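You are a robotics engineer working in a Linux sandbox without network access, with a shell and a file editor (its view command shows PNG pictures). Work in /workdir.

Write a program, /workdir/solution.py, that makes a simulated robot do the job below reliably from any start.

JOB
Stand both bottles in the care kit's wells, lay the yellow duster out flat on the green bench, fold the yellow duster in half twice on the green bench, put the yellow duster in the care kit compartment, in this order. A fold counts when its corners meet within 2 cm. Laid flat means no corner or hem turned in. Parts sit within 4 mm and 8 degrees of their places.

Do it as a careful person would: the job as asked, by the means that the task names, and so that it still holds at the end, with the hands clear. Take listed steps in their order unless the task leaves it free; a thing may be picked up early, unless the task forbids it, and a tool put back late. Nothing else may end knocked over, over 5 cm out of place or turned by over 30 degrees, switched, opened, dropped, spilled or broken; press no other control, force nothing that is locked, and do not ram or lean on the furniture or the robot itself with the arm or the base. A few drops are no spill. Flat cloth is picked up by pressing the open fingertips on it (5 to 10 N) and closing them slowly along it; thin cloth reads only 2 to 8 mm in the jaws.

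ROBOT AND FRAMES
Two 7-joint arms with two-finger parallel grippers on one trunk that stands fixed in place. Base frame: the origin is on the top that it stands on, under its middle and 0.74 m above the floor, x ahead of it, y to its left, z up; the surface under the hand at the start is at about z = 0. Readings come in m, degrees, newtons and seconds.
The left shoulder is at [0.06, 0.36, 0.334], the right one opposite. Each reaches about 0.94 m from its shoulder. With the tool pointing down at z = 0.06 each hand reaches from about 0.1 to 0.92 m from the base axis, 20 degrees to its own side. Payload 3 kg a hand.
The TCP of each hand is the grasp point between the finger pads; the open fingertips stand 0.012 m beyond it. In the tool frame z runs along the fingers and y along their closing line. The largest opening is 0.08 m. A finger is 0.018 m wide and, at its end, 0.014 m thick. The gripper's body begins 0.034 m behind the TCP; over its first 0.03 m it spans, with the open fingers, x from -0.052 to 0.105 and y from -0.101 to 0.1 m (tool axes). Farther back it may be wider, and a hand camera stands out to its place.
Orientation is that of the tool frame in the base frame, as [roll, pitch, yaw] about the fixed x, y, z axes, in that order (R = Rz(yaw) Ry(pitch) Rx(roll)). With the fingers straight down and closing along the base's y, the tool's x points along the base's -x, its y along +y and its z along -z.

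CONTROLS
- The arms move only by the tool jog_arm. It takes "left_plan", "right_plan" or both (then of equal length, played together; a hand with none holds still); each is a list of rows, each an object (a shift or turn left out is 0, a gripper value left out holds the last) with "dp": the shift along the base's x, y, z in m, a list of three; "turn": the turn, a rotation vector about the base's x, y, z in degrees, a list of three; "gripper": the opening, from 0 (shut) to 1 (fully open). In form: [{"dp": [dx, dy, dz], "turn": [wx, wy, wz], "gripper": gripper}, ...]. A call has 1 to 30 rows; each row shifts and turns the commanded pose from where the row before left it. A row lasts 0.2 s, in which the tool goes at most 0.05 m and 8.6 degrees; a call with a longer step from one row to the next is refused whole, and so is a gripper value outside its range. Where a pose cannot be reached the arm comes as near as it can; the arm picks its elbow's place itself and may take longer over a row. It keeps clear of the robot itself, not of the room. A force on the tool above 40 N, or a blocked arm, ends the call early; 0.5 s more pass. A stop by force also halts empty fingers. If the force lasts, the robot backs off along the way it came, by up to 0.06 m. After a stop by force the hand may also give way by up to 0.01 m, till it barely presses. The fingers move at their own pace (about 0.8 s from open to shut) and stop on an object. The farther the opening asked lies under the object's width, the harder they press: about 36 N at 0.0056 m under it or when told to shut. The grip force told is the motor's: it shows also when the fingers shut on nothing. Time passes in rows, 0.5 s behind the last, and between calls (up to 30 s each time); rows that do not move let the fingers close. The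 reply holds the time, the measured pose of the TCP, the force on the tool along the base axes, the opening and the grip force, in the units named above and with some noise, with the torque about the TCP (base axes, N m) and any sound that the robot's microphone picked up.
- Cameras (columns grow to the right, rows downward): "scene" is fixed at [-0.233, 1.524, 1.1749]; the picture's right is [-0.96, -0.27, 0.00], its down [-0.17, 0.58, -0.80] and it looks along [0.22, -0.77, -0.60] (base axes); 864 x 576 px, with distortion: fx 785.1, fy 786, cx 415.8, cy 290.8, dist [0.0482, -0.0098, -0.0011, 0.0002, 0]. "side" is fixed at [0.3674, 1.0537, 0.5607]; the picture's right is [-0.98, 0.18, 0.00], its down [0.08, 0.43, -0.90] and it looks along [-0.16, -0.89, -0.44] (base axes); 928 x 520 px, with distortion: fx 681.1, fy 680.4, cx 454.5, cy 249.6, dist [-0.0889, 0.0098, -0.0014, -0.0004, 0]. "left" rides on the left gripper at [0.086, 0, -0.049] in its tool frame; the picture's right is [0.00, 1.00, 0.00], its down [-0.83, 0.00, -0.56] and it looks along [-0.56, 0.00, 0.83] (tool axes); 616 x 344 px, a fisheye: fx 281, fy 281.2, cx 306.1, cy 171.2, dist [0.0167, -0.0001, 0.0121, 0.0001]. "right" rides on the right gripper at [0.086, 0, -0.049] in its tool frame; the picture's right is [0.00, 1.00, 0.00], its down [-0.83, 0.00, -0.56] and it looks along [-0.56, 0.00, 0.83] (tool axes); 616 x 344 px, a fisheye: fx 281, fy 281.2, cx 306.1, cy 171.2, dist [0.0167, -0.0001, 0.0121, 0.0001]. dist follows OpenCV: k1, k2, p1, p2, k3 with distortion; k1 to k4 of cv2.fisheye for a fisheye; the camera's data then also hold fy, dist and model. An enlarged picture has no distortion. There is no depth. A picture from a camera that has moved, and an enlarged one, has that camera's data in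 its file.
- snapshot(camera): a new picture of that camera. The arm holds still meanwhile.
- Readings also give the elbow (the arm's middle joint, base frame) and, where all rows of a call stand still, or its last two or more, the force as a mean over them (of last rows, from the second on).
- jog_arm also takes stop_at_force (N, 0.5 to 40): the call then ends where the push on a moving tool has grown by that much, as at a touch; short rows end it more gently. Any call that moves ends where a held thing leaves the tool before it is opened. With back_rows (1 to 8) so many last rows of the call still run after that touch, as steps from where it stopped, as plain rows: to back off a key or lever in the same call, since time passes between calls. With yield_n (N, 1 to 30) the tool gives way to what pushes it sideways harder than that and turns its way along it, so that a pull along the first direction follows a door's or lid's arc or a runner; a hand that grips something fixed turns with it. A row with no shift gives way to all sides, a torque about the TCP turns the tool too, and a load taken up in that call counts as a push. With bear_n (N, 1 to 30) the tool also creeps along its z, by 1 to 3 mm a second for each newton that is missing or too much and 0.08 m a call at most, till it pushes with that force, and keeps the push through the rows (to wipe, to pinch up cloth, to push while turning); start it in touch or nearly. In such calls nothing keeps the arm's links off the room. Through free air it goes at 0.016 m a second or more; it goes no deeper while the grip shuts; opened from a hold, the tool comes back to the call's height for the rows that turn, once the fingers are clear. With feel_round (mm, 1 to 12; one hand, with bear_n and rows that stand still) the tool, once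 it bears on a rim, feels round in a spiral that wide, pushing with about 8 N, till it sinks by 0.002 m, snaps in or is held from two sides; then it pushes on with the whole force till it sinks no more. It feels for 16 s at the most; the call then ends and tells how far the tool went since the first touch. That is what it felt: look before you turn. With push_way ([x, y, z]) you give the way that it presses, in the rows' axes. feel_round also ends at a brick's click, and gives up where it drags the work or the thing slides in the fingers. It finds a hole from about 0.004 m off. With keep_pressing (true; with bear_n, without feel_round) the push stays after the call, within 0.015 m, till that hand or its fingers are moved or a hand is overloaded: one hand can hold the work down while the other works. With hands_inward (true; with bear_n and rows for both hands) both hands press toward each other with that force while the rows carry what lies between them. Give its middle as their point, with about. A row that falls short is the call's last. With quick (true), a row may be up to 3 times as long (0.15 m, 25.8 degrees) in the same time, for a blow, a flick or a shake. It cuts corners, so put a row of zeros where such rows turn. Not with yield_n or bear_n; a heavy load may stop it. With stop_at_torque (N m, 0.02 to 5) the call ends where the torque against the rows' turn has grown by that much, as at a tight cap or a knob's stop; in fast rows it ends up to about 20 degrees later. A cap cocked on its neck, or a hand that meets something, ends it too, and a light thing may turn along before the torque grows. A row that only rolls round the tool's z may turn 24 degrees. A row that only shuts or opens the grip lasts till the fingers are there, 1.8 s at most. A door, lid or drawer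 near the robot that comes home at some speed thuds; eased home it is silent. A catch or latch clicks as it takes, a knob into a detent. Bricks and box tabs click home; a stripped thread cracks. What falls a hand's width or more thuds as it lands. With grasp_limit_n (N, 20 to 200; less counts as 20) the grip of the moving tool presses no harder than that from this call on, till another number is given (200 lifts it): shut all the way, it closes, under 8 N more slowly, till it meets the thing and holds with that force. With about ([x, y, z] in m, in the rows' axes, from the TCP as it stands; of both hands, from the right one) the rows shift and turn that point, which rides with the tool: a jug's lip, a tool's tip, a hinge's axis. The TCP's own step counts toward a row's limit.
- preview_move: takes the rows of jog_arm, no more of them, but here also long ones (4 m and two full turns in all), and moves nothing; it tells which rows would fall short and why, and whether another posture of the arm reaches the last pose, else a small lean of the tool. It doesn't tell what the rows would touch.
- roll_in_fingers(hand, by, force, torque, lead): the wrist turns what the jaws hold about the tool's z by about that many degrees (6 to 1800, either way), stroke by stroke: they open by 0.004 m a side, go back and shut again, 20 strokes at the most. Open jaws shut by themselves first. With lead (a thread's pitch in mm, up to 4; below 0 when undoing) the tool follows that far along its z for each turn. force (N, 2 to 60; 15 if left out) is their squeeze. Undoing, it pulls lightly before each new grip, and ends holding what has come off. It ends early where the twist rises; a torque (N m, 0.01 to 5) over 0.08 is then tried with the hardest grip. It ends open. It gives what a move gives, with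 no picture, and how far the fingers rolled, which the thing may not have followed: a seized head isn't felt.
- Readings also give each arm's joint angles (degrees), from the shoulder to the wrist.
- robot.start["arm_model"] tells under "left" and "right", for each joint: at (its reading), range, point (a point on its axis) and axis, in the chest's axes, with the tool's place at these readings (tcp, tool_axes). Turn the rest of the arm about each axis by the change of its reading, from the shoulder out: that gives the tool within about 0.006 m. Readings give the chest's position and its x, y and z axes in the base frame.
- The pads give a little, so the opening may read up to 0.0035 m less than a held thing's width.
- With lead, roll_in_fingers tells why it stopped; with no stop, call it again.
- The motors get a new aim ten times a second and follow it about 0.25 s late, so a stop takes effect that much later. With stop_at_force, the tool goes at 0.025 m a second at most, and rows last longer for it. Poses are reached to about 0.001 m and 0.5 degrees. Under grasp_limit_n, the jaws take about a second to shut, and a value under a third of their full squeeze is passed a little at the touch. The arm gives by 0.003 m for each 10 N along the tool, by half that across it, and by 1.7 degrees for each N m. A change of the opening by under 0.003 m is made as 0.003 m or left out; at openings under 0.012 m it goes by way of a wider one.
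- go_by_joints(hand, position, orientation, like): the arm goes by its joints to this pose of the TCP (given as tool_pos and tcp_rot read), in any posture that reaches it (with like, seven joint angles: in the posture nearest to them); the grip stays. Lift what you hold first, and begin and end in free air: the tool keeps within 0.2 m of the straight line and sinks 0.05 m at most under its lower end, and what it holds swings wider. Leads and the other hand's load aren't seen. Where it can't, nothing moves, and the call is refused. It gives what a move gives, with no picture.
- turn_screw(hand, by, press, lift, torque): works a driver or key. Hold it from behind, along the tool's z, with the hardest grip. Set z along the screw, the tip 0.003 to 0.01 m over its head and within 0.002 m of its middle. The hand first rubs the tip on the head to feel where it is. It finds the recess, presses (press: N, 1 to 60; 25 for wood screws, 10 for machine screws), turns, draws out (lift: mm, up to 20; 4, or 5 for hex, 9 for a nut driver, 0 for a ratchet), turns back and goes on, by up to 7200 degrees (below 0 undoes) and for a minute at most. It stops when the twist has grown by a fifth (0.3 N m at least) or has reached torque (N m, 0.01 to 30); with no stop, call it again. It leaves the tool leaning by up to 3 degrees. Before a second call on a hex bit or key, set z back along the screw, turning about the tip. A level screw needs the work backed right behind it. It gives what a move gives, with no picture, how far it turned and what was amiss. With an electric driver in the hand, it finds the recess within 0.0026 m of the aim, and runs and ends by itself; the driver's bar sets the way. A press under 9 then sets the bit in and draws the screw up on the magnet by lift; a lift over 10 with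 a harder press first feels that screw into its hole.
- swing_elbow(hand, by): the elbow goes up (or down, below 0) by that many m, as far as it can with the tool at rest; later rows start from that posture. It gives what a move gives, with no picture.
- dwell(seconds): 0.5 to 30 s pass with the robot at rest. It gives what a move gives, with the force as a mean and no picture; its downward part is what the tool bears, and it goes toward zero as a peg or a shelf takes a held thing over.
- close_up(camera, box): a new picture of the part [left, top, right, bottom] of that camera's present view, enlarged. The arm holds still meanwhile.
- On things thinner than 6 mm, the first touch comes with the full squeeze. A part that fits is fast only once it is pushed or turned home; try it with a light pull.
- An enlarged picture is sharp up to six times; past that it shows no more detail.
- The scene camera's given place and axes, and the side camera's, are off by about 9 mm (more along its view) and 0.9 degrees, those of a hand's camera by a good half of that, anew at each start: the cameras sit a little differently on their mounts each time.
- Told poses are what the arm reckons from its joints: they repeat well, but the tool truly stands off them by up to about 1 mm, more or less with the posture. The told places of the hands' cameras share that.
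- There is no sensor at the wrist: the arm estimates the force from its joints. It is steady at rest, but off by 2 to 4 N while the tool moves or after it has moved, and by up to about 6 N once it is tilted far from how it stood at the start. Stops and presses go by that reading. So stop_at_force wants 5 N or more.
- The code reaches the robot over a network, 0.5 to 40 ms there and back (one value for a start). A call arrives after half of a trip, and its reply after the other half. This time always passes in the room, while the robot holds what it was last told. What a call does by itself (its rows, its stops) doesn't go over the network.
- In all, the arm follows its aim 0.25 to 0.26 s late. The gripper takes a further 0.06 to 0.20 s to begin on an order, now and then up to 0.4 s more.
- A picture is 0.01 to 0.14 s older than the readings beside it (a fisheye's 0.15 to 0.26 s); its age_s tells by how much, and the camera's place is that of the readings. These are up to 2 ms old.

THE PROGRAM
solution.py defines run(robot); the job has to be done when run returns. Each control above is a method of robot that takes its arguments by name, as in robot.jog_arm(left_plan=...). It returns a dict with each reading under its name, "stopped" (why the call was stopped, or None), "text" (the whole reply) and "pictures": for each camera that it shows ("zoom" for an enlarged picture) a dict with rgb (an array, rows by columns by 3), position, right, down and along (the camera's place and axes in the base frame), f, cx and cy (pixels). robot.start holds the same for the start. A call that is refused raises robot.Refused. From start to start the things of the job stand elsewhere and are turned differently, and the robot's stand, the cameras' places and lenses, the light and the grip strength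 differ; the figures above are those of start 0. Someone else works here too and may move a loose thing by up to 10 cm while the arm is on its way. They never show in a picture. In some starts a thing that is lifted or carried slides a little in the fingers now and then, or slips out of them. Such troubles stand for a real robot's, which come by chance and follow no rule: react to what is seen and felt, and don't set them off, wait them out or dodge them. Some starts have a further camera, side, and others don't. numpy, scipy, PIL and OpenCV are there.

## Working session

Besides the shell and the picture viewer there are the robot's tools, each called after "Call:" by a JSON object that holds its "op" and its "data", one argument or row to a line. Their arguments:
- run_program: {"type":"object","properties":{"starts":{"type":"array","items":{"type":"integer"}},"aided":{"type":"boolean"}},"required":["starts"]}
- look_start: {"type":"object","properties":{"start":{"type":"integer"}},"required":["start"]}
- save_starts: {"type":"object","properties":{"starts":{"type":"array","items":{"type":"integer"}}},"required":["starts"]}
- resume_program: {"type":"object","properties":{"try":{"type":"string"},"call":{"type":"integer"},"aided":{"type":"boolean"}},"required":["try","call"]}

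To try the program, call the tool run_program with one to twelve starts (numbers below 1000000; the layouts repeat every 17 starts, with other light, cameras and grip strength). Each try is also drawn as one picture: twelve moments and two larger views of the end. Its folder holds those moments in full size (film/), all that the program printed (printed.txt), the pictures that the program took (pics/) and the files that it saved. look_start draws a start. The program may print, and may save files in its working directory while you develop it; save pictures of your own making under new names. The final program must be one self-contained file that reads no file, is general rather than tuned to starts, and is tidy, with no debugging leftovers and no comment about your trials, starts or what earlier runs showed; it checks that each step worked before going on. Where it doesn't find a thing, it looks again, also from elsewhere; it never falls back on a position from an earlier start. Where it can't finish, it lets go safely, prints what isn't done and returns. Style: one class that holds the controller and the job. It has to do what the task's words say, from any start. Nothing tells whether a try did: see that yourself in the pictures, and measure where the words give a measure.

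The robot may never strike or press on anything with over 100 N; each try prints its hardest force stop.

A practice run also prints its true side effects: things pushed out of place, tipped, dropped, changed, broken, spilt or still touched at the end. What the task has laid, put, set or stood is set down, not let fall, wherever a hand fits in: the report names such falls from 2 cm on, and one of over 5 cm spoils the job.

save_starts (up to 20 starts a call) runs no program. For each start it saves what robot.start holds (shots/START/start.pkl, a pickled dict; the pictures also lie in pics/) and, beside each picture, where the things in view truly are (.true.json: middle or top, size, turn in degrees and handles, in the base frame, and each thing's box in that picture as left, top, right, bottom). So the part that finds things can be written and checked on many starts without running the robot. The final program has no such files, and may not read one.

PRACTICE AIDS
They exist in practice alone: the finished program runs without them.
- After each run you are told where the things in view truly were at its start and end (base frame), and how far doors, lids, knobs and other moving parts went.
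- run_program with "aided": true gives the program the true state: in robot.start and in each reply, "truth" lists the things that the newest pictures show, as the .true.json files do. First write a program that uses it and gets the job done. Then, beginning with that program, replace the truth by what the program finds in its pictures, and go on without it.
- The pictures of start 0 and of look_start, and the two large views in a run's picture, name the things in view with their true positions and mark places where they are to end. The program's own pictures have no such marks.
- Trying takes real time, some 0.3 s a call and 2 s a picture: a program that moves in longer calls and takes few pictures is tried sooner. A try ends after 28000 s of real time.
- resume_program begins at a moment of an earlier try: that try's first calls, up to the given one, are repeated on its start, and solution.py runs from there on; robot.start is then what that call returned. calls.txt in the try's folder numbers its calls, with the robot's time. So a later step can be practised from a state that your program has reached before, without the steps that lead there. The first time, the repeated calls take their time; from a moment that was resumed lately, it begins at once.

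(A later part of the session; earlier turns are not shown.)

```bash
cd /workdir; cat src/60_cloth.py src/70_fold.py
```

```text
    # ------------------------------------------------------------------ handling the duster

    def ground_room(self, points):
        """How far points on the bench are from anything that stands on it."""
        cells = np.clip(np.rint((points - MAP_ORIGIN) / MAP_CELL).astype(int), 0, np.array(MAP_SHAPE) - 1)
        off_kit = np.maximum(np.abs(turned(points - self.kit[:2], -self.kit[2])) - KIT_HALF, 0)
        return np.minimum(self.room[cells[..., 0], cells[..., 1]], np.linalg.norm(off_kit, axis=-1))

    def place_for(self, size, wish):
        """The middle of a free patch of bench of this size (along x and y), close to the wished one."""
        middles = grid(np.arange(0.3, 0.5, 0.01), np.arange(-0.1, 0.3, 0.01))
        patch = grid(*(np.linspace(-length / 2, length / 2, 12) for length in size))
        room = self.ground_room(middles[:, None] + patch).min(axis=1)
        return middles[np.argmin(np.linalg.norm(middles - wish, axis=1) + 5 * np.maximum(0.085 - room, 0))]

    def touch_height(self, pose):
        """The TCP's height when the fingertips touch the bare bench, or the kit's floor."""
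        inside = np.all(np.abs(turned(pose[:2] - self.kit[:2], -self.kit[2])) < KIT_HALF)
        return 0.012 * np.cos(np.radians(pose[4])) + 0.007 * abs(np.sin(np.radians(pose[4]))) + KIT_FLOOR * inside

    def above(self, poses, height):
        """These poses with the fingertips at a height over the ground."""
        return {hand: changed(pose, z=self.touch_height(pose) + height) for hand, pose in poses.items()}

    def holds_cloth(self, hand):
        return self.aim[hand][6] < 0.01 and self.state[hand + '_opening'] > 0.0008

    def hover(self, poses):
        """Brings hands to these poses; a hand without one goes to rest."""
        self.travel({hand: poses.get(hand, self.resting(hand)) for hand in HANDS}, 0.13)

    def press(self, poses, clear, depth):
        """Lowers each hand from a clear height till it meets the cloth, and presses it in by depth."""
        self.move(self.above(poses, clear))
        near, floor = self.above(poses, min(clear, 0.008)), self.above(poses, 0.0003)
        for hand in poses:
            self.move({hand: near[hand], 'step': 0.005}, {hand: floor[hand], 'step': 0.002}, stop_at_force=7)
        log('touch', {h: round(self.measured(h)[2] - self.touch_height(poses[h]), 4) for h in poses})
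        pressed = {hand: changed(pose, z=max(self.measured(hand)[2] - depth, pose[2])) for hand, pose in floor.items()}
        self.move(pressed)
        return pressed

    def pinch(self, poses, clear):
        """Presses the open fingertips on the cloth and closes them. Returns whether all hands hold it."""
        empty = dict(poses)
        for attempt in range(3):
            pressed = self.press(empty, clear, 0.003)
            self.pinch_width.update({hand: pose[6] for hand, pose in empty.items()})
            for _ in range(3):
                if self.move(*shut([pressed]), {'rows': 1}):
                    break
                pressed = {hand: changed(pose, z=pose[2] + 0.001) for hand, pose in pressed.items()}
            log('RES pinch', attempt, {h: (self.state[h + '_opening'], self.state[h + '_finger_force'], empty[h][[0, 1, 3, 4, 6]]) for h in empty})
            empty = {hand: pose for hand, pose in empty.items() if not self.holds_cloth(hand)}
            if not empty:
                return True
            self.move(*shut([self.above(empty, clear)]))
            for hand, pose in empty.items():
                inward = heading(pose[3] + 90)
                empty[hand] = changed(pose, xy=pose[:2] + 0.006 * inward * np.sign(inward @ (self.duster_place - pose[:2])),
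                                      opening=pose[6] + 0.012)
            self.move(self.above(empty, clear), {'rows': 2})
        return False

    @staticmethod
    def landing(end, forward, below, held, drag):
        """The last three points of a path that lays a pinched hem of so many layers on so many others.

        A flap hangs under the jaws. A step back on the way down lays it forward, and a low drag takes up the slack.
        """
        low = 0.0148 + LAYER * (below + held)
        return [raised(end - forward * back, z) for back, z in ((drag - 0.009, low + 0.015), (drag, low), (0, low))]

    def set_down(self, legs, forward):
        """Goes through the legs of a landing; the leading fingers then wipe the pinched pleat out forward."""
        legs = [{hand: changed(pose, z=pose[2] + self.touch_height(pose) - 0.012) for hand, pose in leg.items()}
                for leg in shut(legs)]
        if not self.move({**legs[0], 'step': 0.02}, {'rows': 1}, *legs[1:], step=0.008):
            return
        self.peek('dragged', forward)
        pressed = self.press(legs[-1], min(pose[2] - self.touch_height(pose) for pose in legs[-1].values()), 0.002)
        widths = {hand: self.pinch_width[hand] + 0.002 for hand in pressed}
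        self.move(*({hand: changed(pose, xy=pose[:2] + forward * widths[hand] * share / 2, opening=widths[hand] * share)
                     for hand, pose in pressed.items()} for share in (1 / 3, 2 / 3, 1)), {'rows': 2})
        self.peek('opened', forward)
        self.move({hand: changed(self.aim[hand], z=0.08) for hand in pressed})

    def drop_cloth(self):
        """Lowers whatever cloth is held to the bench, opens the jaws and lifts the hands."""
        hands = [hand for hand in HANDS if self.aim[hand][6] == 0 or self.aim[hand][2] < 0.08]
        if hands:
            low, high = self.leaned({hand: [changed(self.aim[hand], z=z) for z in (0.024, 0.1)] for hand in hands})
            self.move(low)
            self.move(*({hand: changed(pose, opening=0.04) for hand, pose in leg.items()} for leg in (low, high)))

    @staticmethod
    def carry_tracks(poses, turn, path, apart):
        """Tracks that lift the cloth at these poses, turn it, and take the middle of the hands along a path."""
        centre = np.mean([pose[:2] for pose in poses], axis=0)
        top = path[0][2]
        stops = [(centre + (path[0][:2] - centre) * share, z, share, None)
                 for share, z in ((0, 0.014), (0, 0.1), (0.33, 0.7 * top), (0.66, top), (1, top))]
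        stops += [(point[:2], point[2], 1, apart) for point in path[1:]]
        return [np.array([changed(pose, z=z, yaw=pose[3] + turn * share, xy=xy + turned(
            pose[:2] - centre if width is None else unit(pose[:2] - centre) * width / 2, turn * share))
            for xy, z, share, width in stops]) for pose in poses]

    @staticmethod
    def trailing_path(end, forward, length):
        """The path on which cloth of this hanging length is trailed out behind the hands."""
        return [raised(end - forward * (length + 0.06) * back, z) for back, z in (
            (1, length + 0.07), (0.9, length + 0.02), (0.52, length / 2 + 0.02), (0.21, 0.065))]

    # ------------------------------------------------------------------ laying the duster flat

    def tip_spot(self, duster, tip):
        """A pinch across a tip of the outline: its pose, and by how much its yaw may differ."""
        outline = duster['outline']
        inward = unit(outline[np.linalg.norm(outline - tip, axis=1) < 0.05].mean(axis=0) - tip)
        return pose_of(tip + 0.018 * inward, 0.014, bearing(inward), opening=0.05), 35

    @staticmethod
    def corner_spot(point, along, inward, aside=FINGER_HALF + 0.001, width=PINCH):
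        """A pinch in a corner, for carrying the hem that runs along from it."""
        return pose_of(point + (PINCH_INSET + width / 2) * inward + aside * along, 0.014,
                       bearing(inward) - 90, opening=width), 0

    def hang_out(self, spot):
        """Lifts the duster by one spot and trails it out along y, which brings a corner to its far end."""
        pose, play = spot
        middle = self.place_for((0.16, 0.46), (0.4, 0.16))
        paths = [self.trailing_path(middle + 0.23 * forward, forward, 0.38) + [raised(middle + 0.23 * forward, 0.024)]
                 for forward in np.array([[0, 1], [0, -1]])]
        ways = [(0, self.carry_tracks([pose], 0, path, None), [play]) for path in paths]
        cost, _, legs = self.plan_tracks(ways)
        if cost > 14:
            return False
        self.note('hang', legs[0], cost)
        self.hover(legs[1])
        if self.pinch(legs[0], 0.03):
            self.move(*shut(legs[1:]))
            self.duster_place = middle
        self.drop_cloth()
        return True

    def spread(self, spots, inward, what):
        """Lifts the duster by two spots, stretches it between the hands and trails it out on the bench."""
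        poses, plays = zip(*spots)
        line = poses[0][:2] - poses[1][:2]
        widest, length = (0.39, 0.21) if inward is None else (0.285, 0.26)
        apart = max(min(np.linalg.norm(line) + 0.05, widest), np.linalg.norm(line))
        ways, courses = [], []
        for angle, side in itertools.product(range(0, 360, 180 if inward is None else 90), (1, -1)):
            turn, forward = wrapped(angle + 90 * side - bearing(line)), heading(angle)
            if abs(turn) < 120 and (inward is None or turned(inward, turn) @ forward < 0):
                middle = self.place_for(np.abs(forward) * (length + 0.05) + np.abs(across(forward)) * (apart + 0.02), (0.39, 0.06))
                end = middle + forward * (length / 2 - 0.02)
                path = self.trailing_path(end, forward, length) + self.landing(end, forward, 0, 1, 0.03)
                ways.append((abs(turn) / 90, self.carry_tracks(poses, turn, path, apart), plays))
                courses.append((middle, forward))
        cost, index, legs = self.plan_tracks(ways)
        log('  option', what, round(cost, 2))
        if cost > 14:
            return False
        self.note(what, legs[0], cost)
        self.hover(legs[1])
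        if self.pinch(legs[0], 0.012) and self.move(*shut(legs[1:5])):
            self.duster_place, forward = courses[index]
            self.raise_elbows()
            legs = self.stretched(shut(legs[5:]), widest + 0.03)
            if self.move(*legs[:-2], step=0.035) and inward is not None:
                self.set_down(legs[-3:], forward)
        self.drop_cloth()
        return True

    def stretched(self, legs, widest):
        """Draws the hands apart till the cloth is taut. Returns the legs with the hands that far apart."""
        line = self.aim[LEFT][:2] - self.aim[RIGHT][:2]
        wider = unit(line) * np.clip((widest - np.linalg.norm(line)) / 2, 0.003, 0.05)
        self.move({hand: changed(self.aim[hand], xy=self.aim[hand][:2] + SIDE[hand] * wider) for hand in HANDS},
                  step=0.003, stop_at_force=6)
        apart = np.linalg.norm(self.aim[LEFT][:2] - self.aim[RIGHT][:2]) - 0.004
        log('RES stretch', round(np.linalg.norm(line), 3), round(apart, 3), self.state['left_wrist_force'], self.state['right_wrist_force'])
        return self.leaned({hand: [changed(leg[hand], xy=(leg[LEFT][:2] + leg[RIGHT][:2] + SIDE[hand] * apart * unit(line)) / 2)
                                   for leg in legs] for hand in HANDS})

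    @staticmethod
    def merit(corner):
        """How much (up to 1) a corner of the outline looks like one of the duster's own, lying smooth."""
        return (1 - abs(corner['angle'] - 90) / 40 - corner['blunt'] / 0.012 - corner['rough'] / 0.08
                - max(0, 0.05 - min(corner['runs'])) / 0.05)

    def hem_options(self, duster):
        """(merit, two spots, direction into the cloth) of the hems by which the duster can be lifted."""
        options, outline = [], duster['outline']
        for corner, side in itertools.product(duster['corners'], (0, 1)):
            if self.merit(corner) < 0 or corner['runs'][side] < 0.1:
                continue
            along = unit(corner['ends'][side] - corner['point'])
            inward = across(along) * (1, -1)[side]
            offsets = outline - corner['point']
            reach = np.where(np.abs(offsets @ inward) < 0.025 + 0.12 * offsets @ along, offsets @ along, 0)
            end, length = outline[np.argmax(reach)], reach.max()
            if not 0.2 < length < 0.335:
                continue
            spot = self.corner_spot(corner['point'], along, corner['sides'][1 - side])
            mate = min(duster['corners'], key=lambda other: np.linalg.norm(other['point'] - end))
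            if np.linalg.norm(mate['point'] - end) < 0.03 and self.merit(mate) > 0 and length > 0.27:
                options.append((1 + self.merit(corner) + self.merit(mate),
                                [spot, self.corner_spot(mate['point'], -along, mate['sides'][side])], inward, 'corners'))
            else:
                options.append((self.merit(corner) - abs(length - 0.29) / 0.1, [spot, self.tip_spot(duster, end)], inward, 'hem'))
        if duster['area'] > 0.72:
            nearest = [outline[np.argmin(np.linalg.norm(outline - point, axis=1))] for point in duster['frame']]
            missing = np.linalg.norm(nearest - duster['frame'], axis=1)
            for one, other in ((0, 1), (1, 2), (2, 3), (3, 0)):
                along = unit(duster['frame'][other] - duster['frame'][one])
                spots = [self.corner_spot(nearest[index], way * along, across(along)) for index, way in ((one, 1), (other, -1))]
                options.append((1.1 - (missing[one] + missing[other]) / 0.05, spots, across(along), 'frame'))
        return options

    def is_flat(self, duster):
        """Whether the outline is a full square with four sharp corners."""
        missing = [np.linalg.norm(duster['outline'] - point, axis=1).min() for point in duster['frame']]
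        log('flat?', duster['size'], round(duster['fill'], 3), np.array(missing))
        return duster['size'][0] > 0.275 and np.ptp(duster['size']) < 0.014 and duster['fill'] > 0.94 and max(missing) < 0.014

    def lay_flat(self):
        """Lifts the duster and trails it out, by ever better spots, till it lies flat."""
        best, stalled, hung = 0.0, 0, False
        for _ in range(30):
            duster = self.see_duster()
            if self.is_flat(duster):
                return duster
            best, stalled = (duster['area'], 0) if duster['area'] > min(best + 0.04, 0.75) else (best, stalled + 1)
            outline = duster['outline'][::2]
            apart = np.linalg.norm(outline[:, None] - outline, axis=2)
            tips = [self.tip_spot(duster, outline[index]) for index in np.unravel_index(np.argmax(apart), apart.shape)]
            options = sorted(self.hem_options(duster), key=lambda option: self.chance.normal(-option[0], 0.1))[:4]
            if hung and apart.max() > 0.25:
                options.append((0, tips, None, 'tips'))
            hung = stalled > 2 or not any(self.spread(*option[1:]) for option in options)
            if hung:
                spots = [self.tip_spot(duster, point) for point in self.chance.choice(outline, 6)]
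                spots = spots if stalled > 1 else sorted(tips, key=lambda spot: -spot[0][1]) + spots
                any(self.hang_out(spot) for spot in spots)
                best = 0.0
        raise Trouble('the duster does not lie flat')

    # ------------------------------------------------------------------ folding the duster

    def lay_down(self, legs, forward):
        """Trails doubled cloth down along the legs, and tips the pinched crease forward out of the jaws."""
        self.glance('hanging')
        if self.move(*legs[:2], step=0.02):
            self.glance('touching')
        if self.move(*legs[2:], {'rows': 1}, step=0.02):
            self.glance('laid')
            poses = {hand: self.aim[hand] for hand in legs[-1]}
            self.move(*({hand: changed(pose, xy=pose[:2] + forward * ahead, opening=opening) for hand, pose in poses.items()}
                        for ahead, opening in ((0.008, 0.02), (0.018, 0.04), (0.028, 0.056))), {'rows': 2},
                      {**{hand: changed(pose, xy=pose[:2] + forward * 0.04, z=pose[2] + 0.003, opening=0.056) for hand, pose in poses.items()}, 'step': 0.01})
            self.glance('opened')
        self.drop_cloth()

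    @staticmethod
    def gliding_path(end, forward, length, ground):
        """A path on which cloth that hangs this long touches the ground on the move and is drawn out."""
        travel = 1.25 * length + 0.05
        return [raised(end - forward * back, 0.012 + z) for back, z in (
            (travel, length + 0.05), (travel, length + 0.02 + ground), (travel - 0.04, length - 0.01 + ground),
            (0.42 * travel, length / 2 + ground), (0.025, ground + 0.012), (0, ground + 0.004))]

    def fold(self, duster, layers):
        """Lifts the duster along its middle, so that its halves hang side by side, and lays them down as one."""
        frame, ways, courses = duster['frame'], [], []
        width, bias = self.V['w'][layers - 1], self.V['bias'][layers - 1]
        for turns in range(4):
            corners = np.roll(frame, turns, axis=0)
            ends = (corners[0] + corners[1]) / 2, (corners[2] + corners[3]) / 2
            ahead, length = unit(corners[1] - corners[0]), np.linalg.norm(corners[1] - corners[0])
            crease = ends[1] - ends[0]
            if length < np.linalg.norm(crease) - 0.05:
                continue
            inset = unit(crease) * self.V['inset'][layers - 1]
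            points = [ends[0] + inset, ends[1] - inset] if self.V['hands'][layers - 1] == 2 else [np.mean(ends, axis=0)]
            poses = [pose_of(point - bias * ahead, 0.014, bearing(ahead) - 90, opening=width) for point in points]
            for angle in range(0, 360, 90):
                forward, turn = heading(angle), wrapped(angle - bearing(ahead))
                if abs(turn) < 120:
                    size = np.abs(forward) * (length / 2 + 0.06) + np.abs(across(forward)) * np.linalg.norm(crease)
                    middle = self.place_for(size, (0.4, 0.04))
                    hanging = (length - width) / 2
                    path = self.gliding_path(middle + forward * (length / 4 - width / 2), forward, hanging, 2 * layers * LAYER)
                    apart = np.linalg.norm(points[0] - points[-1]) if len(points) > 1 else None
                    ways.append((abs(turn) / 60, self.carry_tracks(poses, turn, path, apart), [0] * len(poses)))
                    courses.append((middle, forward))
        cost, index, legs = self.plan_tracks(ways)
        self.note('fold', legs[0], cost)
        self.hover(legs[1])
        if self.pinch(legs[0], 0.016) and self.glance('pinched') is None and self.move(*shut(legs[1:3]), step=self.V['lift']) and self.glance('lifted') is None and self.move(*shut(legs[3:5]), step=0.025):
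            self.glance('up')
            self.duster_place, forward = courses[index]
            if len(legs[0]) > 1:
                self.lay_down(self.stretched(shut(legs[5:]), np.linalg.norm(self.aim[LEFT][:2] - self.aim[RIGHT][:2]) + 0.02), forward)
            else:
                self.lay_down(shut(legs[5:]), forward)
        self.drop_cloth()
        return forward

    # ------------------------------------------------------------------ putting the duster away

    def put_away(self, duster, toward):
        """Lifts the folded duster by its last crease, which faces this way, and trails it into the compartment."""
        frame, middle, ways, courses = duster['frame'], self.on_kit(COMPARTMENT_MIDDLE), [], []
        width, inset = self.V['w'][2], self.V['inset'][2]
        edge = max((frame + np.roll(frame, 1, axis=0)) / 2, key=lambda point: point @ toward)
        inward, half = unit(duster['middle'] - edge), np.linalg.norm(duster['middle'] - edge)
        pose = pose_of(edge + (inset + width / 2) * inward, 0.014, bearing(inward) - 90, opening=width)
        for angle in self.kit[2] + np.array([0, 90, 180, 270]):
            forward, turn = heading(angle), wrapped(angle - bearing(-inward))
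            end, hang = middle + forward * (half - inset - width + 0.005), 2 * half - inset - width + 0.008
            path = [raised(end - forward * back, z) for back, z in (
                (hang, hang + 0.17), (hang + 0.01, hang + 0.03), (hang / 2, hang / 2 + 0.035))]
            path += self.landing(end, forward, 0, 4, 0.015)
            ways.append((abs(turn) / 200, self.carry_tracks([pose], turn, path, None), [0]))
            courses.append(forward)
        cost, index, legs = self.plan_tracks(ways)
        forward = courses[index]
        self.note('away', legs[0], cost)
        self.hover(legs[1])
        if self.pinch(legs[0], 0.025) and self.move(*shut(legs[1:3]), step=0.02):
            self.glance('lifted')
            self.move(*shut(legs[3:6]), step=0.03)
            self.duster_place = middle
            self.glance('over')
            if self.move(*shut(legs[6:-3]), step=0.02):
                self.set_down(legs[-3:], forward)
        self.drop_cloth()
```

```bash
cd /workdir; cat dev/e_study.py dev/debug.py dev/build.sh dev/state.py dev/e_flat.py dev/lg.py dev/mont.py; cat tmp/st.py
```

```text
def variant():
    import os, re
    return int(re.search(r'(\d+)_start', os.getcwd()).group(1)) if re.search(r'(\d+)_start', os.getcwd()) else 0

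def side(j, tag, save=True, hand=RIGHT):
    j.peeks = getattr(j, 'peeks', 0) + 1
    j.move({h: j.aim[h] for h in HANDS}, {'rows': 1})
    p = j.measured(hand); q = p[:3].copy(); q[2] = q[2] / 2 if q[2] > 0.05 else 0.01
    v = j.picture(hand, q, 330)
    if save: cv2.imwrite(f'g{j.peeks:03d}_{tag}.jpg', v['rgb'][..., ::-1])
    C = np.array(j.robot.truth['yellow duster']['own_corners'])
    D = np.linalg.norm(C[:, None] - C, axis=2).max()
    log('RES side', tag, np.round((C - [p[0], p[1], 0]) * 1000).astype(int).tolist(), round(D * 1000), p[:3], [j.state[h + '_opening'] for h in HANDS], [np.round(j.state[h + '_joint angles'])[[2, 4, 5]] for h in HANDS], round(time.time() - j.robot.t0))

def run(robot):
    j = resumed(robot); j.peeking = False
    V = [dict(w=0.074, o=0.0075, i=0.025, step=0.047, tip=27), dict(w=0.074, o=0.0075, i=0.025, step=0.024, tip=27), dict(w=0.076, o=0.007, i=0.023, step=0.047, tip=12)][(variant() - 41) % 3]
    log('RES variant', V)
    d = j.see_duster()
    inset, w = V['i'], V['w']
    f = d['frame']; x = f[:, 0].mean(); y0, y1 = np.sort(f[:, 1])[:2].mean(), np.sort(f[:, 1])[2:].mean(); L = d['size'][1]
    poses = {LEFT: pose_of((x, y1 - 0.016), 0.014, -90, -18, 0, w), RIGHT: pose_of((x, y0 + inset), 0.014, 90, -18, 0, w)}
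    j.hover(j.above(poses, 0.05))
    pressed = j.press(poses, 0.016, 0.003)
    j.move({h: changed(p, opening=V['o']) for h, p in pressed.items()}, {'rows': 4})
    side(j, 'pinched')
    Lh = (L - w) / 2 + 0.016
    F = np.array([1.0, 0])
    def at(dx, z, tip=V['tip']):
        return {h: tipped(changed(p, xy=p[:2] + [dx, 0], z=z, opening=V['o']), F, tip) for h, p in poses.items()}
    j.move(at(0, 0.04, 5), at(-0.005, 0.09, 15), at(-0.03, Lh + 0.02, 27), {**at(-0.15, Lh + 0.02, 27), 'step': 0.02}, at(-0.15, Lh + 0.012, 27), step=0.012)
    side(j, 'hang')
    j.move(at(-0.015, Lh - 0.018), at(0.02, Lh - 0.045), at(0.065, 0.048, 27), {**at(0.078, 0.038, 27), 'step': 0.01}, step=V['step'])
    side(j, 'laid')
    ends = {h: j.aim[h] for h in HANDS}
    j.move({h: changed(p, opening=0.024) for h, p in ends.items()}, {'rows': 2},
           {**{h: changed(p, xy=p[:2] + F * 0.045, z=p[2], opening=0.024) for h, p in ends.items()}, 'step': 0.01})
    side(j, 'opened')
    j.move({h: tipped(changed(j.aim[h], z=0.12), F, -10) for h in HANDS})
    j.duster_place = np.array([x + 0.04, (y0 + y1) / 2])
    j.see_duster()
    report(j, 'F2')


# ======================= development only =======================
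import time, pickle
np.set_printoptions(precision=3, suppress=True, linewidth=220)
LOG = open('log.txt', 'w')
def log(*a):
    print(*a, file=LOG, flush=True)

class TimeUp(Exception): pass
class Spy:
    def __init__(self, robot):
        self.last = 0; self.r = robot; self.start = robot.start; self.Refused = robot.Refused
        self.t0 = time.time(); self.n = 0; self.truth = {}; self.note(robot.start)
        self.id = STARTS.get(tuple(robot.start['left_tool_pos']), -1)
    def note(self, s):
        for t in s.get('truth') or []:
            was = self.truth.get(t['name'])
            if was and 'duster' not in t['name'] and 'centre' in t and np.linalg.norm(np.subtract(t['centre'], was['centre'])) > 0.003:
                log('RES MOVED', t['name'], was['centre'], t['centre'], t.get('tilt'))
            self.truth[t['name']] = t
            if t['name'] == 'yellow duster' and t['own_corners'] != getattr(self, 'last', 0) and s.get('pictures'):
                self.last = t['own_corners']
                C = np.array(t['own_corners'])
                log('   truth', t['own_corners'], 'open', t['lies_open'], 'top', t['top_z'], 'sides', np.linalg.norm(C - np.roll(C, -1, 0), axis=1))
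    def __getattr__(self, name):
        f = getattr(self.r, name)
        def call(**kw):
            s = f(**kw); self.n += 1
            head = f"  #{self.n} {name} rt={time.time()-self.t0:.0f} t={s.get('clock')}"
            if name == 'jog_arm':
                extra = [l for l in s['text'].split('\n') if not l.startswith(('clock', 'left_', 'right_', 'chest', 'left joints', 'right joints', 'stop'))]
                for h in HANDS:
                    if h + '_plan' in kw:
                        head += f" | {h[0]}{len(kw[h+'_plan'])} {s[h+'_tool_pos']} F={s[h+'_wrist_force']} o={s[h+'_opening']} g={s[h+'_finger_force']}"
                if s['stopped'] or extra: head += f"\n  !! {s['stopped']} {extra} q={s['left_joint angles']} {s['right_joint angles']}"
            log(head); self.note(s)
            return s
        return call

LIMIT = 1700
def note(self, what, poses=None, cost=0):
    duster = self.duster
    if time.time() - self.robot.t0 > LIMIT and what in ('hang', 'tips', 'hem', 'corners', 'frame'): raise TimeUp
    self.count = getattr(self, 'count', 0) + 1
    v = duster['view']; mid = duster['middle']; cell = 0.001; o = mid - 0.24
    im = np.clip(top_view(v, v['rgb'], o, (480, 480), cell, 0.002), 0, 255).astype(np.uint8)[..., ::-1].copy()
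    px = lambda p: tuple(int(round(t)) for t in ((np.asarray(p)[:2] - o) / cell)[::-1])
    T = self.robot.truth.get('yellow duster')
    if T:
        for c in T['own_corners']: cv2.circle(im, px(c), 5, (0, 0, 255), 1, cv2.LINE_AA)
    for h, p in (poses or {}).items():
        u = heading(p[3] + 90) * p[6] / 2
        cv2.line(im, px(p[:2] - u), px(p[:2] + u), (255, 0, 0) if h == LEFT else (255, 0, 255), 2, cv2.LINE_AA)
    cv2.putText(im, f"{self.robot.id}.{self.count} {what} a={duster['area']:.2f} T={T['lies_open'] if T else '-'}", (3, 470), 0, 0.8, (255, 255, 255), 2, cv2.LINE_AA)
    cv2.imwrite(f'n{self.count:02d}.jpg', im)
    log('RES note', self.count, what, round(cost, 1), round(duster['area'], 3), T['lies_open'] if T else '', 'call', self.robot.n, 'rt', round(time.time() - self.robot.t0))
    keep = {k: v[k] for k in v if k not in ('red', 'blue', 'light', 'bench', 'yellow', 'smooth')}
    pickle.dump(dict(view=keep, truth=T, kit=self.kit, bottles=self.bottles, walls=self.walls, room=None if self.room is None else self.room.astype(np.float16), err=self.camera_error, bench=self.bench_colour, aim=self.aim, call=self.robot.n), open(f'n{self.count:02d}.pkl', 'wb'))
Job.note = note

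def peek(j, tag, forward, save=True):
    if not getattr(j, 'peeking', False): return
    j.move({h: j.aim[h] for h in HANDS}, {'rows': 1})
    j.peeks = getattr(j, 'peeks', 0) + 1
    out = []
    for h in HANDS:
        p = j.measured(h)
        if p[2] > 0.299 and j.rests(h): continue
        v = j.picture(h, p[:3] - [0, 0, 0.012], 280)
        if save: cv2.imwrite(f'p{j.peeks:03d}{h[0]}_{tag}.jpg', cv2.resize(v['rgb'][..., ::-1], (480, round(480 * v['rgb'].shape[0] / v['rgb'].shape[1])), interpolation=cv2.INTER_AREA))
        C = np.array(j.robot.truth['yellow duster']['own_corners'])
        text = h[0] + f" o={j.state[h+'_opening']}"
        for k in range(4):
            d = C[k] - p[:3]
            if np.linalg.norm(d) < 0.1: text += f" c{k}({1000*d[:2]@forward:.0f},{1000*d[:2]@across(forward):.0f},{1000*d[2]+12:.0f})"
        out.append(text)
    log('RES peek', j.peeks, tag, ' | '.join(out))
Job.peek = peek

def report(j, what, variant=''):
    C = np.array(j.robot.truth['yellow duster']['own_corners'])
    D = np.linalg.norm(C[:, None] - C, axis=2) * 1000
    log('RES RESULT', what, variant, 'd01 d23 d12 d30 d02 d13', np.round([D[0, 1], D[2, 3], D[1, 2], D[3, 0], D[0, 2], D[1, 3]]), j.duster['size'], round(j.duster['fill'], 2))
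    j.note(what)
    return C

def glance(j, tag):
    if not getattr(j, 'peeking', False): return
    j.peeks = getattr(j, 'peeks', 0) + 1
    hands = [h for h in HANDS if not j.rests(h)]
    mid = np.mean([j.aim[h][:3] for h in hands], axis=0); mid[2] = mid[2] / 2 + 0.01
    for cam in ('scene',):
        if not hasattr(j, 'fixed'):
            j.fixed = j.robot.snapshot(camera=cam)['pictures'][cam]
        c = j.fixed
        p = pixels_of(dict(c, place=np.array(c['position']), axes=np.array([c['right'], c['down'], c['along']]).T), mid)
        r = 0.2 * c['f'] / np.linalg.norm(mid - c['position'])
        p = np.clip(p, r + 1, np.array(c['rgb'].shape[1::-1]) - r - 1)
        v = j.robot.close_up(camera=cam, box=[int(p[0] - r), int(p[1] - 0.75 * r), int(p[0] + r), int(p[1] + 0.75 * r)])['pictures']['zoom']
        cv2.imwrite(f'g{j.peeks:03d}_{tag}.jpg', cv2.resize(v['rgb'][..., ::-1], (480, 360), interpolation=cv2.INTER_AREA))
    log('RES glance', j.peeks, tag, j.robot.truth['yellow duster']['own_corners'], [j.state[h + '_opening'] for h in hands], [j.aim[h][:3] for h in hands])
Job.glance = glance
#!/bin/bash
# build.sh [experiment.py ...]
cd /workdir
if [ -z "$1" ]; then cat src/*.py > solution.py; else cat $(ls src/*.py | grep -v 99_) dev/starts.py dev/debug.py "$@" > solution.py; fi
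python3 -c "import ast;ast.parse(open('solution.py').read())" && wc -l solution.py

def resumed(robot):
    import zlib, base64
    S = pickle.loads(zlib.decompress(base64.b64decode("eJzt3X9sE9cdAHA752B+NsBYxbqKCxNdo05Q2NYJodKX4mhesZK1rGio7Rry48KZOXbwD6UJ0DMbIWTcxo88VmDThES7LV0VNq1a9wNhq9M2Rjs2oBMgoHVaMQZdV6OxkpYQ73747HN857uz70yWfr9/RD6/976f9+69u7NDuIs69lb/xibEZlzDEt/0hjF7pz/S3tG1qLElEKQWtUd8YW9TMNjUhdnpjUGqJeAPhYORljDux2ylUBOzTn+rWKUfe2w92GVvxr14Fa7x2D1ED6Yr2crWcFcHxTepaFuK+7aLpQRrfxA3NDSsTHEh/PDYwri5zzW3d/DC93cGTiNXdd2rB58eij009Uz/jTda45grZp3NgXDYR4Uw3+VZXZTPF+isDnh91eL7mHbQTr4b9BSpExXcxqw+18yDB77zZn3Fn9H7oQ8vrtyTiPHp3CjcPeQenLNxG2Y/0Ul7w1R1R8DnDdHa6aZeP/l+3YnX0IGrD11ZveedsekibGVnk88XwnQFOynU0uRrCnJ7gL4jdx/Qs/P3gGvypC17XTt8lxHextWi76MXuib//r81T+189VJMeIvrrKMtSCn0rv7Y4R4BiSyR7+hNSjt6xbHDNggICAgICAgICAgICAgICAgICAgICAgICAgICIiPedhTqYSZ+VLpiMrec6ZSwyakdqbGREJWWJVKjZhgkGONpPkGAsMcg7TIkC/WIg2nEQMVZ5DJ3O08Q56U0W845DlHc8uYQkZKv0Hm5IwXNlLZMrsBA0XlXctpReQRsj4QBgwmkdNsZ35e5cVbZcTIbaYR2YWFDBiyZqS2kV0UjBEj2wxpG5lJ56dcr2GXrRVGhxFN1yWMGVIzm1Z+PuLpuk4DBpFtZtdjJIozEtmX+o0qY4a0ePOu3kohVSb5jVG1rLnhNGhIK92gITXTcQhmdw8yYMiumMYNnfMhM0g9htR1xoBBZpshPYZ0xOYMStuQmjEGDHvOoDRC1jV9RlSoS+gx7HnNdB3m0lnBqW2QCs10HebSga7DYFSbacawrJMFDaVmug4PaS0ho8aIwv5TjVHZjihk2NWbaUc020kDhryZdsRtmfVhxJA1045kdu6MGAmb7ikXEyNtY2yfR2x6z1Z8xDN9NGLwE6Kb4JY6WYwxrPcIzI1CRlEJwbDM0H0sgFEWgwRDt4HAGFcGA4ZuwyTidhtmXaIKGYz1hmnDKGAw1hvmDUPdQGDoNkgwxpVh1gc4MMwxynG+AkO/ofuXL2CUxdD5e1wwJpCh8qn9VhmMBJoYRpw002BumxEt4hps2CjiPGbYKOKbqLqBbqPBgJEXJBglGnFTDeWTxkQxEqYe57fPGC7is4Th31+Zev0ox+/IJoph3pcDMP5fjImydskyGEwZDNOIj4HBgAEGGGCAkQnTCDDAAAMMMMAAAwwwwAADDDDAAAMMMMAAAwwwwBifxkT529rb+Pe7YIABBhhggAEGGGCAAQYYYIABBhhggAEGGGCAAQYYYIABBhhggFE+Q7yrkaXGqPiv8JYaSfHON5YaUfF/yltp8LmdFhv8swoIi43hdBorDeGpPYy1RoJPg6w14mUwonwasgxGlbWGkMZpqTFaNoMowdhFahkjJRojx2z23gLll2OSYS/a0KrBT0OJhvhsL0b1ZoojfOphKU9xRlSoMVf1BtPD/HkqY6SKMTIPtiJVKiT4c0j6QWZMcUbmGX4FDLJEI/MsQrUbVcX5otKMhJYR5YvStZBFho0/h2SMotZVXMMYlRukdQZRohHVMPi1bZeMqgIGM04MlXsyCceoZDgLrKtSDemJnoUMdSJrqNwja7hcBkpm6pTBKG3t6jHsJa6rgsawOYbKusoxbBYeH6R0JbPmfJVrMKUZKuMQklZJqYszMtdBtfu75RioKCPzmUHNiJZuZBqp3W8vLjfI0gzbqO3LG95SMaRTSKmGymB4g5SMKhMMhf+ZkDDbUKgpGlGx2GmNkTTdYPIqjMgNorjP7VoGnxVZbKQEI26tEZUZdjMMhQoJ3khYayRlhs2aY5C/EuoxGL2G0olxVPZlzbapdEPxBC83ZpZuKF5wo5wxrJK5CINUqhI310DKBjn+jdyHWysaUV2GYlMxchuTCjU+4JeCtqHUNB3JnIqO/Ar828SYakqh/Blw9OapVU/GNXpzVkwQz8s5NireGrzx5k+nPVz7sEN8w54/BDGEg3Du1n8ssTlW2NDLP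6vTzK0e935vczKqVFBXSlYICAgICAgICAiICRc4jJtZggoG8WZcwzp8VFsY0w7a6bH1YHpKL16Fazx2zyRuY1afa/G1525M83rXxK7c/MnvqB0L0dTE8WV0d3fs0g9nTu75ZzBGJ4YW/HX6VvSfNT94ZuD4kzEhe2XQu44ulPW5P3Ze8D1xd+yuR7779V+da4n95fyyfS/6liPi7P3uhvrHUe2K2td/GepGmz5567F987YJWSNsZTPlb6H5btN1+bkJbuMOtqLti7hvu/geQc9uaGhYyX/tEH54bFyaPtf0jsgDRxPJ1UfnHeiv5TPTnlKy7bpefXTtC91HHfv31or9JJq87Wq9dKbzLtXKu3R98p0rM++5gDrmDLqHup9Hvf+2HTqx+CzKnc1ltdKrjUK9l5HaiHi5g8sr1k4gvvacwTOxLwhxekzeBYp5I6yjpak9JFs5/KvJHYGQN+wN+BVmnNA73rlbHH/YuaRzCNXt8F2+OfALVL91xlcP47+jwiuKz9/DtV7ouvvdt7+0Mib2OYlGBq6dqm+uFdejozXQqdY5vvGi1PxbH0Suoj2vMV+Jba5HDzac3P3U6FCabvIF/OsKtJZqSzssnU2k7W3YXbthl1DAVrQ8w22F5u/n4gC31cVtUW1CcLuI39rQL8wG12NvSGm4DtGsPhVodJ741G4kDvuuWPSV2m+9/aft0na65+2BVsqHWWebN0RTXRTmxrKOagxhNzr+9ANo03u7WSK4rhnXr7HX0xUeohdHpB2tZ1r5sd/qvX7+zJbT6MW1j6+69+DF2EfPrj8S7n/D0KQ9kZm0ps+vXnzfwNf0Tdorzcy55V1X0zO9FvGT4PpI76RJtdNzFk1nE2j6R+Nxyl5f/+yH5z9zkn5JNl0RtsLbij0z2MpwMBKmxePS39TOtZvRRfl8gc7q1kgoTAUxO6mF8oeDFP4GrnGjc/uF8bjRweb6U9cGRtxorfiCYp0tgaCfCob4ikLdE+fu7P1cxXQ3OvLebjr48/lutI3ffuS3VE5x7IUtkxZcvP/TbhTuHnIPztkoFg8dj397tn+fO/Zjx9z+8JH1bvRoWhKLuZc3L7dzycXRuRH70uQln73SRVHcmAIdjd048xY7jVsQjWO7N/Ruz7xfP/Yvd+xQWMgxBjjBZf3bpbVc8Q2hp2OLi+09xU7xealQY6CD8nNdTBw6M3V5x/ORyKL/AaeUccU=")))
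    spy = Spy(robot); spy.id = S['id']
    spy.start = dict(robot.start, pictures={h: dict(c, rgb=np.zeros(c['rgb'], np.uint8)) for h, c in S['cams'].items()})
    j = Job(spy)
    j.kit, j.bottles, j.walls, j.camera_error, j.bench_colour, j.aim = S['kit'], S['bottles'], S['walls'], S['err'], S['bench'], S['aim']
    j.free = np.unpackbits(S['free'])[:450 * 800].reshape(450, 800) > 0
    j.room = cv2.distanceTransform(j.free.astype(np.uint8), cv2.DIST_L2, 5) * MAP_CELL
    j.duster_place = np.mean(S['truth']['own_corners'], axis=0)[:2]
    return j

VARIANTS = [dict(mode=m, w=w, b=b, c=c, rz=rz, ro=ro, sweep=sw, press=0.0015, known=False) for m, w, b, c, rz, ro, sw in [
    ('along', 0.036, 0.005, 0.009, 0.005, 0.03, 0.0), ('along', 0.036, 0.005, 0.009, 0.0005, 0.04, 0.0), ('along', 0.036, 0.005, 0.009, 0.003, 0.03, 0.04),
    ('across', 0.03, 0.003, 0.009, 0.005, 0.03, 0.0), ('across', 0.03, 0.003, 0.009, 0.003, 0.03, 0.04), ('diag', 0.034, 0.005, 0.0, 0.003, 0.03, 0.04)]]
def run(robot):
    j = Job(Spy(robot)); j.trailing = None
    j.V = VARIANTS[[0, 1, 2, 3, 4, 5, 6, 7, 9, 11, 14, 15].index(j.robot.id) % 6]; log('RES variant', j.V)
    j.survey()
    for name in BOTTLES:
        j.stow_bottle(name)
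    near = np.array([0.36, 0.28])
    for k in range(7):
        d = j.see_duster(near)
        j.map_bench([d['view']])
        if k == 6 or time.time() - j.robot.t0 > 700: break
        near = j.open_up(d)
    j.note(d, 'end')
import sys,re,glob
pat=sys.argv[2] if len(sys.argv)>2 else 'RES|!!'
for f in sorted(glob.glob(sys.argv[1]+'/log.txt')):
    print('===',f.split('/')[1])
    for l in open(f):
        if 'changed by as much' in l: continue
        if re.search(pat,l):
            l=l.rstrip().replace('; the commanded pose is now the measured one','').replace(' (the readings are from after the stop)','').replace('out of reach, approached as far as the arm can','OOR').replace('the force on the tool passed its limit at','F>').replace('array','').replace('stopped in ','')
            l=re.sub(r'\s+',' ',l)
            print(l[:int(sys.argv[3]) if len(sys.argv)>3 else 220])
import sys, glob, cv2, numpy as np, os
def mont(files, out='/workdir/tmp/a.png', cols=3, w=520, h=None, labels=None):
    ims = []
    for i, f in enumerate(files):
        im = cv2.imread(f) if isinstance(f, str) else f
        s = w / im.shape[1]
        if h: s = min(s, h / im.shape[0])
        im = cv2.resize(im, None, fx=s, fy=s, interpolation=cv2.INTER_AREA if s < 1 else cv2.INTER_CUBIC)
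        lab = labels[i] if labels else ((f.split('/')[-3] if 'runs' in f and f.count('/') >= 3 else f.split('/')[-2])[-12:] + ' ' + os.path.basename(f)[:-4] if isinstance(f, str) else '')
        cv2.putText(im, lab, (3, 14), 0, 0.45, (255, 255, 255), 1, cv2.LINE_AA)
        ims.append(im)
    rows = []
    for i in range(0, len(ims), cols):
        r = ims[i:i + cols]; H = max(m.shape[0] for m in r)
        row = np.zeros((H, w * cols, 3), np.uint8)
        for j, m in enumerate(r): row[:m.shape[0], j * w:j * w + m.shape[1]] = m[:, :w]
        rows.append(row)
    cv2.imwrite(out, np.vstack(rows))
if __name__ == '__main__':
    a = sys.argv[1:]
    cols, w = int(a[0]), int(a[1])
    mont([f for g in a[2:] for f in sorted(glob.glob(g))], cols=cols, w=w, h=w)
import sys,pickle,time
sys.path.insert(0,'/workdir')
exec(open('/workdir/src/00_head.py').read()+open('/workdir/src/10_math.py').read())
def sweep(views, mid, half=0.2, cell=0.001, zs=np.arange(-0.004,0.0301,0.001), win=3.0, hp=2.0):
    o=mid-half; n=int(2*half/cell); S=[]
    G=[np.log(v['rgb'].astype(np.float32)[...,:2].mean(2)+4) for v in views]
    G=[blurred(g,0.6)-blurred(g,hp) for g in G]
    G=[g/np.sqrt(blurred(g*g,3)+1e-5) for g in G]
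    for z in zs:
        T=[top_view(v,g,o,(n,n),cell,z) for v,g in zip(views,G)]
        s=0;k=0
        for a,b in itertools.combinations(range(len(T)),2):
            s=s+T[a]*T[b];k+=1
        S.append(blurred(s/k,win))
    S=np.array(S); i=np.clip(S.argmax(0),1,len(zs)-2)
    a,b,c=(np.take_along_axis(S,(i+k)[None],0)[0] for k in(-1,0,1))
    h=zs[i]+(zs[1]-zs[0])*np.clip(0.5*(a-c)/np.minimum(a-2*b+c,-1e-6),-1,1)
    return h,b,o
if __name__=='__main__':
    rows=[]
    for tag in ('flat','f1','f2','hang'):
        d=pickle.load(open(f'runs/018_start13/s_{tag}.pkl','rb'))
        C=np.array(d['truth']['own_corners']); 
        V=d['views']
        yellow=(V[0]['rgb'][...,2].astype(float)<0.5*V[0]['rgb'][...,0])
        mid=on_level(V[0],[[V[0]['rgb'].shape[1]/2,V[0]['rgb'].shape[0]/2]],0)[0]
        print(tag,C,mid,[v['place'] for v in V])
        row=[]
        for sel in ((1,2),(0,1,2),(3,4)):
            t=time.time();h,b,o=sweep([V[i] for i in sel],mid); print(time.time()-t, np.median(b))
            im=cv2.applyColorMap(np.clip((h+0.002)/0.02*255,0,255).astype(np.uint8),cv2.COLORMAP_TURBO)
            row.append(im)
        row.insert(0,np.clip(top_view(V[0],V[0]['rgb'],o,(400,400),0.001,0.002),0,255).astype(np.uint8)[...,::-1])
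        rows.append(np.hstack(row))
    cv2.imwrite('tmp/a.png',np.vstack(rows))
```

```bash
cd /workdir; sed -n 245,264p src/20_motion.py; sed -n 1,42p src/30_seeing.py; cat runs/042_start13/log.txt | cut -c1-260 | tail -30; ls runs/042_start13 runs/042_start13/pics | head -40
```

```text
                    self.state = self.robot.go_by_joints(
                        hand=hand, position=pose[:3].tolist(), like=list(RESTING_JOINTS),
                        orientation=rotation_of(pose).as_euler('xyz', degrees=True).tolist())
                    log('RES unwind', hand, before, '->', self.state[hand + '_elbow'], self.state[hand + '_joint angles'], self.state['stopped'], self.measured(hand) - pose)
                    if self.state['stopped']:
                        self.aim[hand] = self.measured(hand)
                elif drift > 0.07:
                    self.state = self.robot.swing_elbow(hand=hand, by=0.2)
                    log('elbow', hand, before, '->', self.state[hand + '_elbow'], self.state[hand + '_joint angles'])
            except self.robot.Refused as refusal:
                log('RES refused', refusal, before)
                continue

    @staticmethod
    def resting(hand):
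        """A pose high on the hand's own side, out of the other's way."""
        return pose_of((0.5, 0.37 * SIDE[hand]), 0.3, 0, 10)

    def rests(self, hand):
        return np.allclose(self.aim[hand], self.resting(hand), atol=0.01)

    # ------------------------------------------------------------------ seeing

    def picture(self, hand, target=None, width=360):
        """An enlarged view, so many pixels of the hand's camera wide, around a point if one is given."""
        camera = self.robot.start['pictures'][hand]
        size = np.array(camera['rgb'].shape[1::-1])
        middle = size * [0.5, 0.39]
        if target is not None:
            pose = self.measured(hand)
            rotation = rotation_of(pose)
            middle = pixels_of(dict(camera, place=pose[:3] + rotation.apply(CAMERA_MOUNT),
                                    axes=rotation.apply(CAMERA_AXES).T), target)
        middle = np.clip(middle, [width / 2, 40], size - [width / 2, 40])
        half = np.minimum(width / 2, np.minimum(middle, size - middle))
        box = [int(value) for value in (*(middle - half), *(middle + half))]
        view = self.robot.close_up(camera=hand, box=box)['pictures']['zoom']
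        view = self.placed(dict(view, hand=hand), self.camera_error[hand])
        self.add_colours(view)
        self.hide_fingers(view)
        return view

    @staticmethod
    def placed(view, error):
        """The view with its camera's place and axes corrected by the mounting error."""
        axes = np.array([view['right'], view['down'], view['along']], float).T
        return dict(view, place=np.array(view['position']) + axes @ error[:3],
                    axes=axes @ Rotation.from_rotvec(error[3:]).as_matrix())

    def add_colours(self, view):
        """Adds log redness, blueness and brightness, each measured against the green bench."""
        red, green, blue = np.moveaxis(np.log(blurred(view['rgb'], 0.8) + 4), 2, 0)
        colours = np.dstack([red - green, blue - green, green])
        lit = colours[::3, ::3].reshape(-1, 3)
        lit = lit[(lit[:, 2] > np.log(35)) & (lit[:, 1] < 0.05)]
        known = self.bench_colour.get(view['hand'])
        limit = np.percentile(lit[:, 0], 5) + 0.12 if known is None else known[0] + 0.12
        bench = lit[lit[:, 0] < limit]
        if known is None or len(bench) > 3000:
            self.bench_colour[view['hand']] = np.median(bench, axis=0)
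        view['red'], view['blue'], view['light'] = np.moveaxis(colours - self.bench_colour[view['hand']], 2, 0)
        view['bench'] = (view['red'] < 0.14) & (np.abs(view['blue']) < 0.17) & (view['light'] > -1.2)
  !! stopped in row 6 (left hand): the force on the tool changed by as much as was asked; the commanded pose now lies on the row's line, as far along as the tool got [] q=[-4.1, 30.8, 33.1, 152.7, -0.1, -6.9, -65.9] [34.7, 26.4, 14.7, 138.6, 67.4, 6.2, -109.8]
  #7 jog_arm rt=23 t=367.1 | r6 [0.3995, -0.0233, 0.0174] F=[-1.7, -1.7, 1.7] o=0.0736 g=0.1
  !! stopped in row 6 (right hand): the force on the tool changed by as much as was asked; the commanded pose now lies on the row's line, as far along as the tool got [] q=[-4.1, 30.8, 33.1, 152.7, -0.1, -7.0, -65.9] [32.9, 29.1, 16.6, 137.1, 70.0, 4.6, -113.2
touch {'left': np.float64(0.0028), 'right': np.float64(0.0038)}
  #8 jog_arm rt=25 t=367.8 | l1 [0.3994, 0.0998, 0.0162] F=[-0.9, -0.3, 3.0] o=0.0738 g=0.1 | r1 [0.3999, -0.0232, 0.0167] F=[-2.9, -1.5, 11.8] o=0.0736 g=0.1
  #9 jog_arm rt=37 t=370.7 | l5 [0.4, 0.0996, 0.016] F=[0.0, -0.4, 5.8] o=0.0062 g=1.8 | r5 [0.4003, -0.0227, 0.0169] F=[-0.6, -1.3, 10.1] o=0.0074 g=0.7
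  #10 jog_arm rt=40 t=371.7 | l2 [0.4, 0.0996, 0.016] F=[-0.1, -0.3, 5.9] o=0.0062 g=2.4 | r2 [0.4003, -0.0227, 0.0169] F=[-0.6, -1.3, 10.3] o=0.0074 g=0.7
  #11 close_up rt=42 t=None
   truth [[0.53, -0.04, 0.001], [0.276, -0.038, 0.001], [0.275, -0.039, 0.005], [0.525, -0.042, 0.003]] open 0.41 top 0.034 sides [0.254 0.004 0.25  0.006]
RES side pinched [[130, -17, 1], [-124, -15, 1], [-125, -16, 5], [125, -19, 3]] 255 [ 0.4   -0.023  0.017] [0.0062, 0.0074] [array([33., -0., -7.]), array([17., 70.,  4.])] 42
  #12 jog_arm rt=67 t=376.6 | l22 [0.2489, 0.1007, 0.1527] F=[-0.7, 1.3, 0.7] o=0.0078 g=0.1 | r22 [0.2485, -0.0229, 0.1516] F=[-2.2, -0.1, 1.3] o=0.0074 g=0.5
  #13 jog_arm rt=71 t=377.5 | l2 [0.2493, 0.1006, 0.1528] F=[-0.6, 1.4, 0.8] o=0.0078 g=0.4 | r2 [0.2489, -0.0229, 0.1519] F=[-2.3, -0.1, 1.3] o=0.0074 g=0.2
  #14 close_up rt=72 t=None
   truth [[0.247, -0.042, 0.007], [0.227, -0.039, 0.011], [0.222, -0.043, 0.017], [0.258, -0.044, 0.017]] open 0.07 top 0.167 sides [0.021 0.009 0.036 0.015]
RES side hang [[-2, -19, 7], [-22, -16, 11], [-27, -20, 17], [9, -21, 17]] 36 [ 0.249 -0.023  0.152] [0.0078, 0.0074] [array([118.,  15.,  35.]), array([10., 52., 44.])] 72
  #15 jog_arm rt=88 t=380.7 | l13 [0.477, 0.0996, 0.0373] F=[0.7, 2.4, 1.5] o=0.0078 g=0.0 | r13 [0.477, -0.0226, 0.037] F=[-0.1, -1.8, -0.3] o=0.0074 g=0.2
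  #16 jog_arm rt=92 t=381.6 | l2 [0.477, 0.0997, 0.0376] F=[0.6, 2.4, 1.4] o=0.0078 g=0.7 | r2 [0.4768, -0.0225, 0.0373] F=[-0.1, -1.7, -0.3] o=0.0074 g=0.6
  #17 close_up rt=93 t=None
   truth [[0.351, -0.047, 0.001], [0.351, -0.044, 0.003], [0.35, -0.045, 0.007], [0.369, -0.053, 0.001]] open 0.24 top 0.052 sides [0.004 0.004 0.021 0.019]
RES side laid [[-126, -24, 1], [-126, -22, 3], [-127, -22, 7], [-108, -30, 1]] 21 [ 0.477 -0.022  0.037] [0.0078, 0.0074] [array([43., -1., 41.]), array([-1., 40., 50.])] 94
  #18 jog_arm rt=104 t=384.0 | l8 [0.5216, 0.1002, 0.038] F=[0.2, 2.6, 0.4] o=0.0237 g=0.0 | r8 [0.5221, -0.0229, 0.0373] F=[-0.3, -2.1, 0.1] o=0.0244 g=0.1
  #19 jog_arm rt=105 t=384.9 | l2 [0.5217, 0.1002, 0.0383] F=[0.0, 2.8, 0.5] o=0.0237 g=0.0 | r2 [0.5221, -0.0228, 0.0375] F=[-0.2, -2.0, 0.3] o=0.0244 g=0.1
  #20 close_up rt=107 t=None
   truth [[0.351, -0.047, 0.001], [0.351, -0.044, 0.003], [0.35, -0.045, 0.006], [0.369, -0.053, 0.001]] open 0.27 top 0.032 sides [0.004 0.003 0.021 0.019]
RES side opened [[-171, -24, 1], [-171, -21, 3], [-172, -22, 6], [-153, -30, 1]] 21 [ 0.522 -0.023  0.037] [0.0237, 0.0244] [array([41., -3., 46.]), array([-2., 38., 54.])] 107
  #21 jog_arm rt=108 t=386.6 | l2 [0.5229, 0.1005, 0.1206] F=[-0.1, 2.3, 0.8] o=0.0237 g=0.2 | r2 [0.5226, -0.0232, 0.1194] F=[-0.4, -1.1, -1.1] o=0.0244 g=0.1
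  #22 jog_arm rt=113 t=390.4 | l16 [0.4795, 0.0347, 0.3783] F=[-0.4, 2.7, -0.1] o=0.0798 g=0.2 | r16 [0.4992, -0.3705, 0.2988] F=[-0.1, -3.5, 0.1] o=0.08 g=0.0
  #23 close_up rt=114 t=None
RES RESULT F2  d01 d23 d12 d30 d02 d13 [ 4. 21.  3. 19.  5. 20.] [0.162 0.165] 0.95
RES note 1 F2 0 0.28 0.27 call 23 rt 115
runs/042_start13:
calls.txt
film
film.png
g001_pinched.jpg
g002_hang.jpg
g003_laid.jpg
g004_opened.jpg
log.txt
n01.jpg
n01.pkl
pics
printed.txt
solution.py

runs/042_start13/pics:
241_zoom.json
241_zoom.png
243_zoom.json
243_zoom.png
252_zoom.json
252_zoom.png
256_zoom.json
256_zoom.png
259_zoom.json
259_zoom.png
262_zoom.json
262_zoom.png
265_zoom.json
265_zoom.png
```

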